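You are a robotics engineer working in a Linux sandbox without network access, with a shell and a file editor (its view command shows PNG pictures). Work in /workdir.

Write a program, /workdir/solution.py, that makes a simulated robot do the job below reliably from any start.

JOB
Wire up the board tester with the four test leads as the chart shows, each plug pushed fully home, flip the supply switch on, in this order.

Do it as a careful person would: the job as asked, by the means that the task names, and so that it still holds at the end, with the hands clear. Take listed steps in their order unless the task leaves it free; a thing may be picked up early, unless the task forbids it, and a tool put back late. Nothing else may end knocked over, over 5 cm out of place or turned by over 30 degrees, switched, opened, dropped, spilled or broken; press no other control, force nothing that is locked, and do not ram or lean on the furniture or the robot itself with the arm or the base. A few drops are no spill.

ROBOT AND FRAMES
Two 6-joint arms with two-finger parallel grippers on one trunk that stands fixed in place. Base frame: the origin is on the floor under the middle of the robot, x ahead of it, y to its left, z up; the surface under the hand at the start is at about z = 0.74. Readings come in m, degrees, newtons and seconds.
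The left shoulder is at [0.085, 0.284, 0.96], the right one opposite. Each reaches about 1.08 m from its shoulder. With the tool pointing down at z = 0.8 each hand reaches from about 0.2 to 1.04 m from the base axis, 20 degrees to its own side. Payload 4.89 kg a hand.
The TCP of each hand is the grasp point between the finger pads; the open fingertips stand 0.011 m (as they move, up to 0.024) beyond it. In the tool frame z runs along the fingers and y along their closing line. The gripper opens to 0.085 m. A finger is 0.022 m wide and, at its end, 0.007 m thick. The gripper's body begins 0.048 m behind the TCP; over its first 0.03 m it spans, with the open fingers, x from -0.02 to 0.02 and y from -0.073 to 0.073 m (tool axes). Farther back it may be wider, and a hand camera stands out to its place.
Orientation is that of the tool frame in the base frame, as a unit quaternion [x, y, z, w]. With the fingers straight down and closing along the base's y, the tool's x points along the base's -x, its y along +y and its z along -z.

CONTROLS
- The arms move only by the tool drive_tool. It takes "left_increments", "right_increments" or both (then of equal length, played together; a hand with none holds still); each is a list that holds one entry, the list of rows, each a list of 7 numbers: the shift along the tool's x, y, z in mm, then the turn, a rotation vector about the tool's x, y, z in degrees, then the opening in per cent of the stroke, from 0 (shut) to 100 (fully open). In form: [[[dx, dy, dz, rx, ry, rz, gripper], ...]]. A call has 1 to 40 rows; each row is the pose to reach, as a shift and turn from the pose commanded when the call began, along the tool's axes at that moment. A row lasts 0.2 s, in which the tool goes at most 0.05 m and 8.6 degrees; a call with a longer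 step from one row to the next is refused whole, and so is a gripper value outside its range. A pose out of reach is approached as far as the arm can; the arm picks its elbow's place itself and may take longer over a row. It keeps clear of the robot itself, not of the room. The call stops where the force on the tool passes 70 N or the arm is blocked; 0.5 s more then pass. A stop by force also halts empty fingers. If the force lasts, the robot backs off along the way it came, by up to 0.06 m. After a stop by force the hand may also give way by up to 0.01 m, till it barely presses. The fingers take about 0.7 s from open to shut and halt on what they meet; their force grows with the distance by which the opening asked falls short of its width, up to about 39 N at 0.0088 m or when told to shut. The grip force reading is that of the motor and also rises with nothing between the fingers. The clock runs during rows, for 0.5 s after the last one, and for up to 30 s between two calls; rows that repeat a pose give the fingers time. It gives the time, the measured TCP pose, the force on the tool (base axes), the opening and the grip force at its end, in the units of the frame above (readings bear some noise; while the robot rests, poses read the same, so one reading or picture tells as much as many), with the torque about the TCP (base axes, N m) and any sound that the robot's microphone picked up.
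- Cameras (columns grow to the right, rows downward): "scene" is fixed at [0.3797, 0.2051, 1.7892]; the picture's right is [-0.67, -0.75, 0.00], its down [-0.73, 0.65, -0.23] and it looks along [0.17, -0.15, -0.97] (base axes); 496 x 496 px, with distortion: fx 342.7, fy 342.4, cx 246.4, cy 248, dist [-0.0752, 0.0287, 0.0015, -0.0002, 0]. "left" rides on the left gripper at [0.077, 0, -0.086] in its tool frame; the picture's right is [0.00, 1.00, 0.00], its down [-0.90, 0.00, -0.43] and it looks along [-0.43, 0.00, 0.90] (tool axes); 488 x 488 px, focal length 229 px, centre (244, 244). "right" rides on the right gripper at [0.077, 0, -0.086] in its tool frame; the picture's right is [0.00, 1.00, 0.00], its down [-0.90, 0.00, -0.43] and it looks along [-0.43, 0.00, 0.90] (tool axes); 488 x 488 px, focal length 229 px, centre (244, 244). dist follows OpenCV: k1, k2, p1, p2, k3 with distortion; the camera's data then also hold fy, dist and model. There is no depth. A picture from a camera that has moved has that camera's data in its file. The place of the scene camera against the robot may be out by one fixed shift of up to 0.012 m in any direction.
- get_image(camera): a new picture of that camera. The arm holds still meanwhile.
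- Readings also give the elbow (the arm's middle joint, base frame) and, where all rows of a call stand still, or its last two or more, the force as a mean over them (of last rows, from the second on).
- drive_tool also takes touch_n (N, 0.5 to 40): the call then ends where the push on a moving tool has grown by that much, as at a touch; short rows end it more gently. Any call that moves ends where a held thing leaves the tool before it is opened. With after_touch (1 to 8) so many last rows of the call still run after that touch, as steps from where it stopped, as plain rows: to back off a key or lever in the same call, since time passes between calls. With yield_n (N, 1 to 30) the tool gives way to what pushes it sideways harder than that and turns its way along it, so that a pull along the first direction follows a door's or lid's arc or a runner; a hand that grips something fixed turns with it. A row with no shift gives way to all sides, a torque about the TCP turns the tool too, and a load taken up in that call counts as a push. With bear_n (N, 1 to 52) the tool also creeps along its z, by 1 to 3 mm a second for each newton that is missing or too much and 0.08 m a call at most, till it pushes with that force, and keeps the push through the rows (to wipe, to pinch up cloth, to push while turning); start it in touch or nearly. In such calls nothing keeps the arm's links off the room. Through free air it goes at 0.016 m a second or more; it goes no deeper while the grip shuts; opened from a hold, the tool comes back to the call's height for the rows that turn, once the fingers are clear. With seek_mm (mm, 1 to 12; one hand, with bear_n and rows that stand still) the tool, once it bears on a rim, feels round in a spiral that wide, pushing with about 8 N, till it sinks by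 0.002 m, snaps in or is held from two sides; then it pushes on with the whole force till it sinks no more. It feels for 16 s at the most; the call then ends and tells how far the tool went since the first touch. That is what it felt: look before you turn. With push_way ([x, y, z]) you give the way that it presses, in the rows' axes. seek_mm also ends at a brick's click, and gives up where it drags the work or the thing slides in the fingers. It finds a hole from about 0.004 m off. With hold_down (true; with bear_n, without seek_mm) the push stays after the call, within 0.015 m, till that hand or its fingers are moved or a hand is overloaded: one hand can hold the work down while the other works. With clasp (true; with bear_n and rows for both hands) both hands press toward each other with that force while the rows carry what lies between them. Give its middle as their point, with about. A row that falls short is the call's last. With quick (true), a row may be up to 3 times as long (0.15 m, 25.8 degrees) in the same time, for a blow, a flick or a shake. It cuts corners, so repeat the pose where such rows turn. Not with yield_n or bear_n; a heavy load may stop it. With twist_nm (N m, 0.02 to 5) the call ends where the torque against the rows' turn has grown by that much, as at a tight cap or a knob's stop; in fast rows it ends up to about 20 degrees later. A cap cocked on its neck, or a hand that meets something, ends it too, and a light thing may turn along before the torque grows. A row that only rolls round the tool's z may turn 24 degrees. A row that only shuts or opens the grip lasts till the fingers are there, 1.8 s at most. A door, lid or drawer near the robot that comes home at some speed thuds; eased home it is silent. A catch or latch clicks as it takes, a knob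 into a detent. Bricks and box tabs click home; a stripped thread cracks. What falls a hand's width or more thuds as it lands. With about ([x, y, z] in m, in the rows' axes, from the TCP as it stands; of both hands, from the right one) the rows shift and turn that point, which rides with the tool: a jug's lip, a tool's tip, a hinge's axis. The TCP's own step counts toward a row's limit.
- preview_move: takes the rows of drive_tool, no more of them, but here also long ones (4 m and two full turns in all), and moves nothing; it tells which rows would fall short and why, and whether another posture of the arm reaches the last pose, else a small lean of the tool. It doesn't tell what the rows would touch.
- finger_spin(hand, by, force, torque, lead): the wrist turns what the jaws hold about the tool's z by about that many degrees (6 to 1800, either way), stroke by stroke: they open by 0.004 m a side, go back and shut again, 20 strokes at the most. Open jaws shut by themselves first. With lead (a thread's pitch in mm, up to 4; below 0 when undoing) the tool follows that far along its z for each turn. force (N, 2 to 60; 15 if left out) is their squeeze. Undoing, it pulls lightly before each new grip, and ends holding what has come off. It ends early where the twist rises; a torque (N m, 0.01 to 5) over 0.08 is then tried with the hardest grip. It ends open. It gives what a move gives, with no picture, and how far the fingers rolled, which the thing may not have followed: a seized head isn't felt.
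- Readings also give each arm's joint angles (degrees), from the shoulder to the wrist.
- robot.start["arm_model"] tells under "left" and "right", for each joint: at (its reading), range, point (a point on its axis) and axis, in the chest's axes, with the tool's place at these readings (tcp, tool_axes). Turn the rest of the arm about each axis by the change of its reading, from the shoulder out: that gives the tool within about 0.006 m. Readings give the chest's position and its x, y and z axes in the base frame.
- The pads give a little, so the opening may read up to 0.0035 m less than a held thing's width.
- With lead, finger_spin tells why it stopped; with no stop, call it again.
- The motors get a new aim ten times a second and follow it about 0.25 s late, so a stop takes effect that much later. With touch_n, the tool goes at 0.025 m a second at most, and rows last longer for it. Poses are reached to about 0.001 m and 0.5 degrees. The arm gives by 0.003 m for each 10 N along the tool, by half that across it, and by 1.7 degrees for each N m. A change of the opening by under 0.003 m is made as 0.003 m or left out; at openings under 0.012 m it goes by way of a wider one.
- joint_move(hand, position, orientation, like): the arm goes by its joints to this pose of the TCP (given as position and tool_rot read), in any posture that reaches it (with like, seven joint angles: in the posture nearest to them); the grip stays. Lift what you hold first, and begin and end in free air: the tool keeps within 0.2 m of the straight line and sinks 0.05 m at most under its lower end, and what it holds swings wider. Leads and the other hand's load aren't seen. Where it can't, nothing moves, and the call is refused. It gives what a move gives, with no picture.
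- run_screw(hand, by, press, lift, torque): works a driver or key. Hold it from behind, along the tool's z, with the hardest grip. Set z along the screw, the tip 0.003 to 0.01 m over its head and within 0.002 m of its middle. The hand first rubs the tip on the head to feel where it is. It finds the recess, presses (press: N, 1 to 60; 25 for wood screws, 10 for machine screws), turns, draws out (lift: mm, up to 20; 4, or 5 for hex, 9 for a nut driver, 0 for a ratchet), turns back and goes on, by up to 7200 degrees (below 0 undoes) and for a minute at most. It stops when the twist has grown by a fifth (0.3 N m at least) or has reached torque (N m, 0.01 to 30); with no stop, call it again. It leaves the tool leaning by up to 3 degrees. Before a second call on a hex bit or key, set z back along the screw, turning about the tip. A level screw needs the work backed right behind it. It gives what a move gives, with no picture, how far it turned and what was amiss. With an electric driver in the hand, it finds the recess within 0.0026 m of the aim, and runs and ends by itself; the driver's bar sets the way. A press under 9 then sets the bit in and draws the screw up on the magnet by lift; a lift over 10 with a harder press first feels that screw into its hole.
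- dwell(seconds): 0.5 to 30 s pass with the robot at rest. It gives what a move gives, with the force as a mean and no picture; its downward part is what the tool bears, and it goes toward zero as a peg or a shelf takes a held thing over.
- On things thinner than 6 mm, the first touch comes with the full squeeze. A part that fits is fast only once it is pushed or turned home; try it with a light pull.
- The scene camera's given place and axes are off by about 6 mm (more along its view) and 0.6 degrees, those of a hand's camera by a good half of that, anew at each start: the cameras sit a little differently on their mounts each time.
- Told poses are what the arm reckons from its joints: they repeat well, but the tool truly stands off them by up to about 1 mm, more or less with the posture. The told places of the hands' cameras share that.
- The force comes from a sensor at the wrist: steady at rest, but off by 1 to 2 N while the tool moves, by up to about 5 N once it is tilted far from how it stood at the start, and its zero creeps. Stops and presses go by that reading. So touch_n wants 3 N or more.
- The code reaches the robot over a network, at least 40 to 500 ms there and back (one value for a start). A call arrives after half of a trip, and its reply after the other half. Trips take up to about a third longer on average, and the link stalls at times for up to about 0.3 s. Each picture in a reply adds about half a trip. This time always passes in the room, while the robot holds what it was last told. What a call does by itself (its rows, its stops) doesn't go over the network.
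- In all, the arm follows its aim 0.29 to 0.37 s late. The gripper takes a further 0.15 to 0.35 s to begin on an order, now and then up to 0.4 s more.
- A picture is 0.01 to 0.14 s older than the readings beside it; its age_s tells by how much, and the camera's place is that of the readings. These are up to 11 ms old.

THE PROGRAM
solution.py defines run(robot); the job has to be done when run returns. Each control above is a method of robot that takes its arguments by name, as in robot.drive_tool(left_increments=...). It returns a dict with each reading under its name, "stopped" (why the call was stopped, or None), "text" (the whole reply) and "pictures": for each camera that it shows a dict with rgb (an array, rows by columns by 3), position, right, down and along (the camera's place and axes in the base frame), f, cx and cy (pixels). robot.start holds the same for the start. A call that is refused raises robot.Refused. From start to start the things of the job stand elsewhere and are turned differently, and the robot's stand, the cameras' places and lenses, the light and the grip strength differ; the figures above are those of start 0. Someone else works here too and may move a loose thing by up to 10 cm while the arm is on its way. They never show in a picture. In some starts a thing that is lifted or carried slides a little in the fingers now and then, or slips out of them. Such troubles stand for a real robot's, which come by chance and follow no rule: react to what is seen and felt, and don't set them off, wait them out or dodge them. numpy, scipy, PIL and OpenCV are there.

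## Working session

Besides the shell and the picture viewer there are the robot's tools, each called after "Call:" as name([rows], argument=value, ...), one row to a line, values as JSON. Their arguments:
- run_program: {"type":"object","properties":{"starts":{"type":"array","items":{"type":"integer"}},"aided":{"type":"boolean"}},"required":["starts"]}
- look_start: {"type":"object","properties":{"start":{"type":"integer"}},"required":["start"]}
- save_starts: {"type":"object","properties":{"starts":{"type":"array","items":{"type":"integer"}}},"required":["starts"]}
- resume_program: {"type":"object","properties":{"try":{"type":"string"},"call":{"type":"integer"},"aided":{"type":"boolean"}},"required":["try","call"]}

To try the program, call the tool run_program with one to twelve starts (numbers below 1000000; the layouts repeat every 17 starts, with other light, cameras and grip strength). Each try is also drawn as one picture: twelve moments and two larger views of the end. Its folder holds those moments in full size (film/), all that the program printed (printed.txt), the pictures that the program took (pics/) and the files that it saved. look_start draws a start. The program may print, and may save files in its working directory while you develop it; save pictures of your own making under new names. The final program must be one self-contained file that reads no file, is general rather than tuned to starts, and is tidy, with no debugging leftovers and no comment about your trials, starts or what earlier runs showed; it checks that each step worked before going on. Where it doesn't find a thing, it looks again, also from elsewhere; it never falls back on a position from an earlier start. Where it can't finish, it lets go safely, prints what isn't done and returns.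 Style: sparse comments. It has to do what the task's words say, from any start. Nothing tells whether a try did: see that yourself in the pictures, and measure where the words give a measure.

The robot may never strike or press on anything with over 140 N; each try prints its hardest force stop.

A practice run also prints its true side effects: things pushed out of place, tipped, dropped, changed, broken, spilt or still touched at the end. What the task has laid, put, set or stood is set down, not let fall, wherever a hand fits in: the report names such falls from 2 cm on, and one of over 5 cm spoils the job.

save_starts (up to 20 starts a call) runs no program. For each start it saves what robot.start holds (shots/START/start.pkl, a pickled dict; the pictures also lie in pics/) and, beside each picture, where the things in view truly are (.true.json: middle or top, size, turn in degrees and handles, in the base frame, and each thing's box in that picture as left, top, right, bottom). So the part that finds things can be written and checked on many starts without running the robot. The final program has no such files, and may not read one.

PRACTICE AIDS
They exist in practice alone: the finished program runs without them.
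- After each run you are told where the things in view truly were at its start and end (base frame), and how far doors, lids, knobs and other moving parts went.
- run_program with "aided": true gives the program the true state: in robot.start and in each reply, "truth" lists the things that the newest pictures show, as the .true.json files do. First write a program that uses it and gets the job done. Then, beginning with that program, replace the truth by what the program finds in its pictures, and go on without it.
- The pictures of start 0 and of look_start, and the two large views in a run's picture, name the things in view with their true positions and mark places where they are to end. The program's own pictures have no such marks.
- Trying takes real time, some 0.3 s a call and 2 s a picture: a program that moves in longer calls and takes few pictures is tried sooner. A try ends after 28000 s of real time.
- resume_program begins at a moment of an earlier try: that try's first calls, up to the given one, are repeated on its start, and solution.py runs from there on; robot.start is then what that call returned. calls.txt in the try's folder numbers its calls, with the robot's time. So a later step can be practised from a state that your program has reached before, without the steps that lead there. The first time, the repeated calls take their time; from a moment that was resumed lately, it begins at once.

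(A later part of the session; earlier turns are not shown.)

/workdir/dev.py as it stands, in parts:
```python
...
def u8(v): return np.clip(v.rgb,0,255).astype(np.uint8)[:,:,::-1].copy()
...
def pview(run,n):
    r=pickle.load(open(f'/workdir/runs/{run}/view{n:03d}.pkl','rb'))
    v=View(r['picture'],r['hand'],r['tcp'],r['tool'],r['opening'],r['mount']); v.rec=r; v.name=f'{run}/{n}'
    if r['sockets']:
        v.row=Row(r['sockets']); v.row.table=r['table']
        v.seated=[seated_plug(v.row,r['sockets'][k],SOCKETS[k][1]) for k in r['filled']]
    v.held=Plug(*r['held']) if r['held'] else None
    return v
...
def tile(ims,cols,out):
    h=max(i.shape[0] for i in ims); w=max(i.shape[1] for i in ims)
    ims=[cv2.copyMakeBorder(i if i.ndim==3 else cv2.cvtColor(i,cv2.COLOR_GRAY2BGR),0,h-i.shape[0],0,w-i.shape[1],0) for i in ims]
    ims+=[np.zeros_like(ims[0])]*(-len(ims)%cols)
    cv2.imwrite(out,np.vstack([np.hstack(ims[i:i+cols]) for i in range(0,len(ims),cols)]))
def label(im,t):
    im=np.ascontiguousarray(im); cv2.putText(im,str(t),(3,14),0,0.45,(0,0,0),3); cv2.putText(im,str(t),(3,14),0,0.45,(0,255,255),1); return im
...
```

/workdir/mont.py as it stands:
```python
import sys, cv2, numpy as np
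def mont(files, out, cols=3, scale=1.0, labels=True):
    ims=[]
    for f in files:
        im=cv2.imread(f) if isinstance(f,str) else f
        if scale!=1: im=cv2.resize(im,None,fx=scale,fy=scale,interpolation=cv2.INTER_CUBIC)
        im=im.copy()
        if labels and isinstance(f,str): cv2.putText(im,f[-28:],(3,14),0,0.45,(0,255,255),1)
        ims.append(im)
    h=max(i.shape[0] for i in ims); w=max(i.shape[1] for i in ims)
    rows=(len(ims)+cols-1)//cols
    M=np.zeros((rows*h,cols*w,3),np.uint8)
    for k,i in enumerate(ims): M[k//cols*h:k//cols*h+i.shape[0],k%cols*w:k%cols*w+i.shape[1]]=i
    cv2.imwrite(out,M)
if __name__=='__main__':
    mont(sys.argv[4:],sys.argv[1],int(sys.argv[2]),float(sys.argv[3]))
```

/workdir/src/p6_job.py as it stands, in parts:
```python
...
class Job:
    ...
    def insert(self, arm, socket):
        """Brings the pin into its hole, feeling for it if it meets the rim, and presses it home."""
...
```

```bash
cd /workdir; cat runs/007_start1/log.txt
```

```text
  16.1 measure 50 0.15 [-1.2 -1.3  0.3  0.1 -0.1 -0.2] [ 4.9 -0.4 -3.6 -0.3  0.2  0.3] -0.14
  16.1 measure 55 0.17 [-1.5 -1.4  0.3  0.1 -0.1 -0.2] [ 4.8 -0.4 -3.5 -0.3  0.2  0.4] -0.13
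  16.1 sockets [866.5, 280.7, 773.5] [866.7, 232.6, 773.4] [866.2, 115.4, 773.8] [866.1, 67.3, 773.7] [866.0, -7.7, 773.5] [865.6, -136.7, 773.4] [865.3, -212.5, 773.6] [865.3, -344.3, 773.3]
  28.9 plug supply + left red [0.768 0.16  0.745] 32 q 1.0
  31.1   view 13 plug [768.  159.8 745. ] 32 q 1.0 cost 0.00 in tool [-5.   0.  18.4] lean 0 open 21   tried 0
  37.4   down True 0.9 xy [0.2 0.1]
  39.5   shut 0.0108 39.1 [-0.2  0.1  0.2]
  44.4   slid -0.53 0.82
  44.4   off centre 0.26 0.89
  44.4   socket seen [-0.  -0.2  0. ] 0.94 table 740.4
  46.2   front    [-5.6  0.9  0.2] [ 0.4  0.1 -0.1] [-0.3  0.2  0.2] 0.0108 
  49.6   probe    [ 5.  -0.1 -0. ] [ 0.2 -0.2 -0.2] [ 0.4  0.  -0.6] 0.0108 
  50.4    step    [ 5.  -0.1 -0.1] [ 0.1 -0.5 -0.1] [-6.3  0.1  1.4] 0.0108 
  51.3    step    [ 5.6  0.1 -0.2] [ 0.1 -0.6  0.1] [-8.2  1.   2. ] 0.0108 
  52.1    step    [ 9.   0.1 -0.1] [ 0.2 -0.4  0.1] [-6.4  0.4  0.8] 0.0108 
  53.0    step    [ 9.8 -0.1 -0.1] [ 0.2 -0.6  0.1] [-10.3   0.1   1.6] 0.0108 
  53.9    step    [10.4  0.2 -0.1] [ 0.3 -0.8  0.2] [-13.7   0.3   1.5] 0.0108 
  54.7    step    [10.7 -0.   0. ] [ 0.3 -1.   0.2] [-17.1   1.2   2.7] 0.0108 
  55.6    step    [11.5 -0.  -0.3] [ 0.1 -1.3  0.1] [-21.2  -0.2   3. ] 0.0108 
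  56.5     heard: snap
  56.5    step    [15.1  0.2 -0.2] [ 0.1 -1.   0.1] [-17.7   0.4   1.5] 0.0108 
  57.7   HOME     [15.5  0.2 -0.2] [ 0.1 -0.9  0.1] [-0.3  0.3  0.2] 0.0108 
  59.0 plug tester + left red [0.819 0.073 0.745] 33 q 0.95
  62.9   view 16 plug [819.   73.7 745. ] 37 q 1.0 cost 0.00 in tool [-5.   0.  19.3] lean 0 open 21   tried 0
  69.6   down True -0.2 xy [-0.2  0.5]
  71.7   shut 0.0112 39.3 [-0.1 -0.1  0.2]
  77.3   slid -0.02 0.74
  77.3   off centre 0.41 0.88
  77.3   socket seen [-0.  -0.1  0.3] 0.94 table 740.2
  79.0   front    [-5.   0.2 -0.3] [-0.1  0.  -0.1] [-0.5 -0.1 -0.3] 0.0108 
  82.7   probe    [ 7.2  0.2 -0.8] [ 0.  -0.3 -0.1] [ 0.9  0.  -0.2] 0.0108 
  83.7    step    [ 7.2  0.2 -0.8] [ 0.  -0.2  0.1] [-4.   0.7 -1.3] 0.0108 
  84.6    step    [ 8.5  0.1 -0.9] [ 0.  -0.3 -0. ] [-4.2  0.8 -1.1] 0.0108 
  85.4    step    [10.   0.2 -0.9] [ 0.  -0.3 -0. ] [-6.5  0.1 -1.5] 0.0108 
  86.3    step    [11.1  0.2 -0.9] [ 0.  -0.5 -0. ] [-10.    0.7  -1. ] 0.0108 
  87.1    step    [11.9  0.1 -1. ] [ 0.  -0.5 -0. ] [-13.9   1.1   2.1] 0.0108 
  88.0    step    [14.5  0.1 -1.1] [ 0.  -0.6  0.1] [-12.    0.9   0.9] 0.0108 
  88.8     heard: snap
  88.8    step    [16.4  0.3 -0.9] [-0.1 -0.6 -0. ] [-11.6  -0.5  -0.5] 0.0108 
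  89.9   HOME     [16.3  0.3 -0.9] [-0.1 -0.5 -0.1] [ 1.8 -1.4 -0.9] 0.0108 
  96.9 plug tester data right usb_c [ 0.745 -0.056  0.744] -33 q 1.0
 101.1   not there
 101.1 plug tester data right usb_c [0.787 0.083 0.744] -18 q 1.0
 105.5     off aim right [-1.   1.9  0.6] [-0.8 -0.1 -0.2]
 105.5   view 20 plug [786.6  82.4 743.5] -13 q 1.0 cost 0.89 in tool [-2.7  0.  22.4] lean 8 open 23 HIGH  tried 0
 111.1   down False 5.0 xy [0.3 0. ]
 112.3   shut 0.0132 38.9 [ 0.  -0.3 -0.2]
 117.7   slid 0.19 0.85
 117.7   off centre 0.01 0.77
 117.7   socket seen [0. 0. 0.] 0.0 table 740.2
 119.5   front    [-5.1  0.3 -0.2] [ 0.1 -0.1  0.1] [-0.4  0.2 -1. ] 0.0132 
 121.8   probe    [ 0.2  0.5 -0.2] [ 0.1 -0.5 -0. ] [-1.2 -0.4 -1.1] 0.0132 
 122.6    step    [ 0.2  0.5 -0.2] [ 0.4 -0.3 -0. ] [-7.   1.2  0.4] 0.0128 
 123.5    step    [ 0.7  0.5 -0.2] [ 0.2 -0.5 -0.1] [-12.3  -1.2   1.6] 0.0128 
 141.8   seek     [ 4.6 -0.   4.1] [ 0.7 -1.3  1.3] [-7.8  4.6 -2.1] 0.0128 
 142.6    step    [ 4.7 -0.2  4.2] [ 0.7 -1.4  1.2] [-10.5   2.9  -1.3] 0.0132 
 143.5    step    [ 4.8 -0.5  4.3] [ 0.7 -1.7  1.1] [-17.1   0.7   2.1] 0.0132 
 144.4    step    [ 5.5 -0.1  5.6] [ 0.7 -2.   1.1] [-20.8   0.2   2.6] 0.0132 
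 145.2    step    [ 7.7 -0.3  7.6] [ 0.7 -2.   1.1] [-23.   -0.4   6. ] 0.0128 
 146.1    step    [10.  -0.2  9.7] [ 0.7 -2.   1.1] [-23.   -0.4   7.6] 0.0128 
 147.0    step    [11.1 -0.4 10.5] [ 0.5 -2.   1.1] [-25.7  -1.    9.2] 0.0128 
 148.4   UNSURE tester data 0.0128
 152.4     off aim right [ 0.4 -0.7  0.5] [-0.8 -0.2 -0.6]
 154.7     off aim right [ 6.1 -3.4  5.7] [-0.3 -0.9 -0.3]
 156.2   seated? tester data 23 4.5 0.06
 156.2 again tester data None body
 163.1   down False 0.8 xy [-0.4  0. ]
 164.4   shut 0.0 31.4 [-0.2  0.  -0.2]
 165.8 plug tester data right usb_c [ 0.828 -0.008  0.773] 0 q 1.0
 171.9   view 25 plug [844.5  -1.6 743.5] -35 q 0.98 cost 0.26 in tool [-6.  -0.  26.5] lean 20 open 23   tried 0
 178.7   down True -1.0 xy [0.1 0.4]
 180.8   shut 0.0128 38.6 [-0.7  0.4 -1.2]
 186.3   slid -0.65 0.8
 186.3   off centre 0.28 0.79
 186.3   socket seen [0. 0. 0.] 0.0 table 739.2
 188.1   front    [-4.8  0.2 -0.1] [ 0.  -0.  -0.1] [ 0.  -0.1 -1. ] 0.0128 
 190.5   probe    [0.7 0.3 0.1] [ 0.  -0.1 -0.1] [ 1.1  1.  -0.7] 0.0128 
 191.3    step    [0.7 0.3 0.1] [-0.  -0.4 -0.2] [-3.8  0.1  0.6] 0.0128 
 192.2    step    [1.5 0.2 0.1] [-0.  -0.8 -0.2] [-10.3  -0.7   1.2] 0.0128 
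 210.5   seek     [ 4.8 -0.6  4. ] [-0.2 -1.5  0.3] [-7.5 -3.  -1.4] 0.0132 
 211.4    step    [ 4.9 -0.5  4.1] [-0.2 -1.8  0.3] [-13.2  -3.2  -0.3] 0.0128 
 212.2    step    [ 5.  -0.3  4. ] [-0.  -2.1  0.3] [-17.   -3.5   0.4] 0.0128 
 213.1    step    [5.4 0.1 4.5] [-0.  -2.5  0.3] [-24.2  -4.4   1.9] 0.0128 
 214.0    step    [7.3 0.7 5.7] [-0.2 -2.4  0.5] [-24.   -3.1   3.7] 0.0132 
 214.8    step    [9.8 0.4 6.1] [-0.2 -2.4  0.5] [-23.3  -2.4   3.5] 0.0132 
 215.7    step    [12.   0.2  6.5] [-0.1 -2.2  0.5] [-22.4  -2.8   3. ] 0.0128 
 216.9   UNSURE tester data 0.0128
 222.3     off aim right [5.8 0.1 5.5] [-0.4  0.1 -0.3]
 223.9   seated? tester data 28 2.7 0.87
 223.9 again tester data 0.002728507253430104 shoulder
 231.1   down False 0.5 xy [-0.2  0.6]
 232.3   shut 0.0128 39.1 [-0.5 -0.2  0.4]
 233.2    step    [ 4.3  0.4 -0.1] [-0.3 -0.3 -0.1] [-9.  -1.3  2. ] 0.0128 
 234.1    step    [ 4.6  0.5 -0.2] [-0.3 -0.6 -0.1] [-12.9  -1.5   3. ] 0.0128 
 234.9    step    [4.8 0.6 0. ] [-0.3 -0.7 -0.2] [-18.2  -1.9   3.9] 0.0128 
 235.8    step    [ 5.   0.8 -0.1] [-0.2 -1.  -0.2] [-22.7  -0.8   2.8] 0.0128 
 236.6    step    [6.6 0.6 1.2] [-0.2 -0.9 -0.3] [-25.6  -3.    5.2] 0.0128 
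 237.5    step    [8.3 0.8 2.1] [-0.2 -0.9 -0.3] [-26.4  -2.    5.2] 0.0128 
 238.3    step    [10.9  0.6  3.8] [-0.2 -0.8 -0.3] [-25.   -2.2   6.5] 0.0128 
 239.2    step    [12.1  0.4  4.4] [-0.3 -0.9 -0.3] [-27.2  -2.    6.7] 0.0128 
 244.4   seated? tester data 29 1.7 0.51
 244.4 again tester data 0.001678809983936742 shoulder
 251.6   down False 0.4 xy [0.1 0.6]
 253.0   shut 0.0128 39.0 [ 0.1 -0.5  0. ]
 253.9    step    [ 5.3  0.2 -0.1] [-0.4 -0.2 -0. ] [-4.7 -0.6  0.9] 0.0128 
 254.7    step    [ 5.4  0.3 -0.1] [-0.4 -0.5 -0. ] [-13.7  -1.9   3.2] 0.0128 
 255.6    step    [5.7 0.8 0.3] [-0.4 -0.6 -0. ] [-17.1  -1.8   3.8] 0.0128 
 256.5    step    [6.4 0.8 1.5] [-0.3 -0.7 -0.1] [-22.7  -1.6   5.3] 0.0128 
 257.3    step    [8.8 0.8 4. ] [-0.3 -0.5 -0.1] [-23.9  -2.3   9.2] 0.0128 
 258.2    step    [11.3  0.9  6.1] [-0.3 -0.3 -0.1] [-23.1  -2.2  10.4] 0.0128 
 264.9   seated? tester data 30 5.2 0.1
 264.9 again tester data None body
 271.8   down False 1.2 xy [0.1 0.6]
 273.1   shut 0.0132 39.2 [-1.7  1.1  0.1]
 273.9    step    [ 4.7  0.3 -0. ] [-0.2 -0.2 -0.1] [-5.   0.3 -0.4] 0.0132 
 274.8    step    [ 4.9  0.3 -0.2] [-0.2 -0.6 -0.3] [-11.2  -2.3   0.8] 0.0132 
 275.6    step    [ 5.5 -0.1 -0.8] [-0.2 -0.9 -0.3] [-16.   -2.7  -0.5] 0.0132 
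 276.5    step    [ 5.9 -0.3 -1.2] [-0.2 -1.1 -0.3] [-20.7  -3.6   0.9] 0.0132 
 277.4    step    [ 6.4 -0.5 -1.7] [ 0.  -1.3 -0.3] [-23.9  -2.2   0.8] 0.0128 
 278.2    step    [ 7.4 -0.5 -2.3] [-0.1 -1.6 -0.3] [-28.5  -3.3  -0.5] 0.0132 
 279.1    step    [ 9.2 -0.5 -2.9] [ 0.  -1.6 -0.3] [-27.5  -2.6  -0.3] 0.0132 
 280.0    step    [11.4 -0.4 -3. ] [ 0.1 -1.7 -0.3] [-27.8  -1.1  -0.2] 0.0132 
 288.4 plug tester data right usb_c [ 0.756 -0.007  0.769] 0 q 1.0
 291.8   not there
 291.8 plug tester data right usb_c [ 0.786 -0.053  0.744] -38 q 1.0
 294.7   view 32 plug [784.9 -53.3 743.5] -40 q 0.98 cost 0.00 in tool [-4.9 -0.  21.6] lean 8 open 23   tried 0
 301.1   down True 0.2 xy [0.1 0.7]
 303.4   shut 0.0128 39.2 [-0.7  0.1 -0.4]
 308.5   slid 0.06 0.48
 308.5   off centre 0.21 0.74
 308.5   socket seen [-0.  -0.2 -0.4] 0.98 table 739.4
 310.3   front    [-4.7  0.  -0.2] [ 0.   0.  -0.1] [-0.5  0.1 -0.4] 0.0128 
 312.9   probe    [ 1.6  0.3 -0.7] [ 0.1 -0.2 -0.2] [-1.1  0.  -0.5] 0.0128 
 313.7    step    [ 1.6  0.4 -0.7] [ 0.1 -0.4 -0.2] [-4.9 -0.5  0.5] 0.0128 
 314.6    step    [ 1.5  0.4 -0.7] [ 0.1 -0.8 -0.3] [-15.   -2.4   2.3] 0.0128 
 327.1   seek     [ 3.9 -0.4 -5.2] [-0.6 -1.2 -1.1] [-1.8 -1.3 -0.7] 0.0128  it sank and bears again, or is held from two sides; the com
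 327.9    step    [ 3.9 -0.4 -5.2] [-0.8 -1.4 -1.2] [-7.8 -3.7  1. ] 0.0128 
 328.8    step    [ 3.9 -0.3 -5.2] [-0.7 -1.7 -1.2] [-13.2  -2.8   1.9] 0.0128 
 329.6    step    [ 4.  -0.3 -5.3] [-0.7 -1.9 -1.2] [-18.   -3.3   2.8] 0.0128 
 330.5    step    [ 4.  -0.2 -5.2] [-0.5 -2.1 -1.1] [-24.7  -2.9   3.4] 0.0128 
 331.4    step    [ 3.9 -0.4 -5.4] [-0.7 -2.6 -1.2] [-30.4  -4.7   5.2] 0.0128 
 332.2     heard: snap
 332.2    step    [ 6.8 -0.2 -6. ] [-0.5 -2.6 -1.1] [-23.9  -0.5   1. ] 0.0128 
 333.5   HOME     [ 7.9  0.2 -5.7] [-0.4 -2.1 -1. ] [ 3.7  0.8 -0.5] 0.0128 
 335.8 plug block 12 V right yellow [ 0.811 -0.232  0.745] -8 q 0.98
 339.9   view 35 plug [ 811.  -231.3  745. ] -9 q 0.96 cost 0.00 in tool [-3.   0.  18.3] lean 0 open 21   tried 0
 346.2   down True 0.2 xy [0.5 0.3]
 348.6   shut 0.0108 38.2 [-0.1  0.   0.4]
 354.5   slid 0.11 0.88
 354.5   off centre -0.2 0.62
 354.5   socket seen [-0.  -0.5  0.1] 0.98 table 739.6
 356.3   front    [-4.9  0.6 -0.4] [-0.1 -0.1 -0.1] [-0.6 -0.3 -0.4] 0.0108 
 359.3   probe    [ 3.1 -0.1  0.1] [-0.1 -0.1 -0.1] [ 0.1  0.3 -1.2] 0.0108 
 360.2    step    [ 3.1 -0.2  0.1] [-0.2 -0.3 -0.1] [-4.3 -0.3  0.3] 0.0108 
 361.1    step    [ 3.5 -0.1 -0. ] [-0.2 -0.5 -0.2] [-10.5  -1.7   1.9] 0.0108 
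 361.9    step    [ 4.9 -0.   0.1] [-0.2 -0.6 -0.2] [-13.2  -1.8   2.3] 0.0108 
 362.8    step    [ 5.3 -0.2 -0.2] [-0.2 -0.9 -0.1] [-17.   -0.4   3.2] 0.0108 
 363.6    step    [ 6.2 -0.1 -0.2] [-0.3 -1.2 -0.1] [-20.7  -2.1   4.6] 0.0108 
 364.5     heard: snap
 364.5    step    [ 9.3  0.1 -0.1] [-0.1 -0.9 -0.1] [-16.   -1.3   1.6] 0.0108 
 365.7   HOME     [ 9.9 -0.1 -0. ] [-0.3 -0.5 -0.2] [ 1.3 -2.4  0.1] 0.0108 
 366.8 plug reader 12 V right yellow [ 0.822 -0.131  0.745] -7 q 1.0
 371.0   view 38 plug [ 821.1 -130.2  745. ] -14 q 0.98 cost 0.00 in tool [-3.  -0.  18.5] lean 0 open 21   tried 0
 377.4   down True -0.1 xy [-0.3  0.7]
 379.5   shut 0.0112 38.9 [-0.4 -0.3  0.2]
 385.0   slid 0.34 0.84
 385.0   off centre 0.05 0.67
 385.0   socket seen [-0.  -0.1 -0.2] 0.97 table 739.5
 386.8   front    [-5.7  0.3  0.1] [-0.1  0.3 -0.2] [-0.5 -0.9 -0.5] 0.0108 
 389.8   probe    [ 3.3 -0.4 -0.2] [-0.2  0.1 -0.3] [ 0.8 -0.6 -0.4] 0.0108 
 390.7    step    [ 3.5 -0.3 -0.3] [-0.2 -0.2 -0.2] [-6.9 -2.5  0.7] 0.0108 
 391.5    step    [ 4.3 -0.1 -0.4] [-0.2 -0.3 -0.1] [-9.3 -2.9  0.9] 0.0108 
 392.4    step    [ 4.8 -0.1 -0.3] [-0.2 -0.5 -0. ] [-12.   -1.5   2. ] 0.0108 
 393.2    step    [ 5.6 -0.2 -0.1] [-0.2 -0.7 -0. ] [-16.7  -1.4   2.5] 0.0108 
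 394.1    step    [ 8.3 -0.1 -0.1] [-0.2 -0.5 -0. ] [-14.9  -0.9   2.4] 0.0108 
 395.0     heard: snap
 395.0    step    [10.3 -0.2 -0.4] [-0.2 -0.7 -0. ] [-15.   -1.3   0.6] 0.0108 
 396.1   HOME     [10.3 -0.2 -0.4] [-0.2 -0.7 -0. ] [-0.7 -0.6 -0.5] 0.0108 
 397.4 plug reader data right usb_a [ 0.719 -0.147  0.744] -66 q 1.0
 402.1   not there
 406.2 plug tester - left black [0.765 0.299 0.745] -8 q 0.8
 411.2     off aim left [-1.2  1.3 -1.3] [0.2 0.1 0.1]
 411.2   view 42 plug [764.6 297.1 745. ] -8 q 0.99 cost 0.00 in tool [-5.  -0.  18.4] lean 0 open 21   tried 0
 417.1   down True 1.1 xy [-0.1 -0.3]
 419.4   shut 0.0108 39.0 [-0.2  1.   0.2]
 426.3   slid 0.69 0.85
 426.3   off centre 0.53 0.81
 426.3   socket seen [0.  0.1 0.5] 0.85 table 740.6
 428.1   front    [-5.5 -0.2 -1.1] [-0.2 -0.2  0.2] [ 0.3  0.7 -0.5] 0.0108 
 431.4   probe    [5.1 0.3 0.2] [-0.2 -0.1  0.2] [ 0.5  0.4 -0.6] 0.0108 
 432.3    step    [4.9 0.3 0.1] [-0.2 -0.2  0.3] [-5.4  1.8  3.2] 0.0108 
 433.1    step    [6.7 0.2 0.1] [-0.2 -0.3  0.3] [-4.4  2.2  2.3] 0.0108 
 434.0    step    [8.5 0.1 0.1] [-0.2 -0.3  0.2] [-4.9  1.2  2.1] 0.0108 
 434.9    step    [9.3 0.3 0.2] [-0.3 -0.4  0.3] [-7.5  0.8  2.5] 0.0108 
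 435.7    step    [10.4  0.3  0. ] [-0.2 -0.6  0.1] [-10.1   2.    2.6] 0.0108 
 436.6    step    [10.9  0.2 -0.1] [-0.3 -1.  -0. ] [-15.    2.2   2.9] 0.0108 
 437.4    step    [12.6  0.1  0.4] [-0.2 -0.9  0.1] [-14.6   1.3   3.9] 0.0108 
 438.3     heard: snap
 438.3    step    [15.6  0.3  0.1] [-0.2 -0.9 -0. ] [-14.9   1.5   2.4] 0.0108 
 439.6   HOME     [15.6  0.3 -0. ] [-0.2 -0.9 -0. ] [0.4 0.2 1.1] 0.0108 
 440.8 plug supply - left black [0.778 0.397 0.745] -8 q 1.0
 448.8   view 46 plug [777.7 386.5 745. ] 58 q 0.99 cost 0.00 in tool [-5.   0.  19.5] lean 0 open 21   tried 0
 455.2   down True -0.1 xy [0.2 0.5]
 457.3   shut 0.0108 38.8 [0.7 0.6 0.6]
 462.9   slid -0.01 0.77
 462.9   off centre 0.46 0.81
 462.9   socket seen [-0.  -0.3  0.2] 0.85 table 740.5
 464.6   front    [-5.3 -0.1 -0.5] [-0.3 -0.1  0.3] [-0.1  0.1 -0.5] 0.0112 
 468.2   probe    [ 5.9  0.2 -1.4] [-0.2 -0.2 -0.1] [-1.   1.1 -1.5] 0.0108 
 469.1    step    [ 5.9  0.2 -1.4] [-0.2 -0.4 -0.1] [-4.3  1.4 -1.5] 0.0108 
 469.9    step    [ 7.9  0.  -1.2] [-0.2 -0.3 -0.1] [-5.   1.7  1.1] 0.0108 
 470.8    step    [ 9.4  0.1 -1.3] [-0.3 -0.5 -0.1] [-5.9  0.4  0.4] 0.0108 
 471.7    step    [10.5  0.3 -1.2] [-0.3 -0.5 -0.1] [-10.6   0.8   2.2] 0.0108 
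 472.5    step    [10.8 -0.  -1.4] [-0.3 -0.9 -0.1] [-13.6   1.2   1.7] 0.0108 
 473.4    step    [11.6  0.  -1.5] [-0.2 -1.  -0.1] [-17.5   1.2   2.4] 0.0108 
 474.2     heard: snap
 474.2    step    [14.6  0.2 -1. ] [-0.2 -0.9 -0. ] [-15.1   1.4   1.2] 0.0108 
 475.5   HOME     [14.6  0.2 -1.1] [-0.2 -0.9 -0. ] [-0.1  0.6  0.4] 0.0108 
 482.1 plug reader data right usb_a [ 0.73  -0.208  0.744] -85 q 0.9
 486.2   view 49 plug [ 729.5 -208.1  744. ] -84 q 0.98 cost 0.11 in tool [ 0.   0.  20.2] lean 0 open 26   tried 0
 492.6   down True -1.0 xy [0.5 0.9]
 494.8   shut 0.0176 38.6 [-0.4 -0.3 -0.7]
 495.8 plug reader data right usb_a [ 0.73  -0.208  0.744] -84 q 0.98
 499.3   view 50 plug [ 729.8 -207.9  744. ] -86 q 0.98 cost 0.09 in tool [ 0.   0.  19.2] lean 0 open 26   tried 1
 505.5   down True -0.2 xy [0.8 0.5]
 507.6   shut 0.0176 39.4 [-0.5 -0.7 -0.4]
 508.9 plug reader data right usb_a [ 0.73  -0.208  0.744] -86 q 0.98
 512.4   view 51 plug [ 730.3 -207.5  744. ] -86 q 0.98 cost 0.06 in tool [ 0.  0. 19.] lean 0 open 26   tried 2
 518.6   down True 0.3 xy [0.8 1.1]
 520.9   shut 0.0176 38.5 [-0.8 -0.2 -0.3]
 522.2 plug reader data right usb_a [ 0.73  -0.207  0.744] -86 q 0.98
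 525.8   view 52 plug [ 730.9 -207.7  744. ] -86 q 0.98 cost 0.09 in tool [ 0.   0.  19.3] lean 0 open 26   tried 3
 525.8   tug [ 0.729 -0.172  0.764] 0.1 [-0.8  0.6  0. ]
 532.3   down True -0.2 xy [1.  1.1]
 534.4   shut 0.0016 39.2 [-0.5 -0.4  0.2]
 541.6 plug reader data right usb_a [ 0.731 -0.208  0.744] -86 q 0.98
 545.3   not there
 545.3 plug reader data right usb_a [ 0.683 -0.172  0.744] -85 q 1.0
 547.2   view 54 plug [ 682.9 -171.5  744. ] -86 q 1.0 cost 0.00 in tool [-4.  -0.  19.3] lean 0 open 26   tried 0
 553.6   down True 0.1 xy [0.7 0.3]
 555.7   shut 0.016 38.9 [-1.1 -0.2  0.2]
 561.9   slid -0.28 0.76
 561.9   off centre 0.22 0.74
 561.9   socket seen [-0.  -0.2 -0.7] 0.98 table 739.7
 563.6   front    [-5.   0.4  0.5] [-0.2  0.3  0.3] [-0.3 -0.6 -0.3] 0.016 
 566.4   probe    [ 2.1  0.6 -0.4] [-0.3 -0.1  0.3] [-1.1 -0.2 -0.3] 0.016 
 567.2    step    [ 2.1  0.5 -0.3] [-0.3 -0.3  0.2] [-4.3 -0.6 -0.6] 0.016 
 568.1    step    [ 3.1  0.7 -0.1] [ 0.1 -0.3  0. ] [-9.9 -2.1  2.2] 0.016 
 570.0    step    [ 3.2  0.7 -0. ] [ 0.  -0.3 -0.1] [-7.6 -3.5  1.1] 0.016 
 570.9    step    [ 3.5  0.6 -0.1] [ 0.1 -0.6 -0.1] [-11.2  -2.3   2.2] 0.016 
 571.7    step    [5.2 0.6 0. ] [ 0.1 -0.7  0. ] [-13.5  -2.5   1.3] 0.016 
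 572.6     heard: snap
 572.6    step    [ 7.4  0.5 -0.1] [ 0.2 -0.8  0. ] [-10.9  -2.3  -0.5] 0.016 
 573.6   HOME     [ 8.   0.4 -0.1] [ 0.1 -0.6  0. ] [ 1.2 -2.2 -1. ] 0.016 
 579.0   seated? block 12 V 57 -4.0 0.71
 581.6   seated? reader 12 V 58 -0.1 0.69
 583.4   seated? reader data 59 0.7 1.0
 586.0   seated? tester data 60 2.2 1.0
 592.3     off aim right [-0.9 -0.1 -2.4] [-0.7  0.  -0.4]
 597.0   seated? tester - 61 0.9 0.71
 598.8   seated? tester + 62 -1.2 0.58
 601.2   seated? supply + 63 0.4 0.63
 603.0   seated? supply - 64 1.6 0.74
 605.0   knob blobs [[49, 144, 23, 16, 316]]
 605.0 knob [0.9371 0.2982 0.8165]
 612.3   beside [-0.5 -1.1 -2.2]
 619.4     heard: click
 620.5   pushed [ -0.7 -19.7  -2.1] [ 2.3  3.7 -0.3]
 623.8   knob blobs [[49, 130, 23, 16, 324]]
 623.8   knob moved [ -0.  -14.2   0. ]
 628.2 end {'heard': 9, 'snap': 8, 'click': 1}
```

```bash
cd /workdir; cat v/show.py; cat > v/t1.py <<'E'
import sys
sys.path.insert(0,'/workdir')
from dev import *
run=sys.argv[1]; ns=[int(x) for x in sys.argv[2].split(',')]
cols=int(sys.argv[3]) if len(sys.argv)>3 else 3
tile([label(u8(pview(run,n)),n) for n in ns],cols,'/workdir/v/a.png')
E
python3 v/t1.py 007_start1 19,20,21,22,23,25,26,27,28
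```

```text
import sys; sys.path.insert(0,'/workdir')
from dev import *
ims=[]
for a in sys.argv[1:]:
    run,n,k=a.split('/')[:3]; v=pview(run,int(n)); s=Sight(v,v.row,v.seated); F=loose_plugs(s,v.row,[k])
    print(a,[(p.centre.round(3).tolist(),round(angles(p.axes)[0]),round(p.quality,2)) for p in F])
    p=np.array([float(x) for x in a.split('/')[3].split(',')]) if a.count('/')>2 else np.array([244,236.])
    ims+=[label(crop(draw(v,F,z=3),p*3,150),a[4:]),crop(g8(s.maps[SHAPES[k].colour]*(0.5+0.5*s.usable)),p,50,3)]
tile(ims,4,'v/a.png')
```

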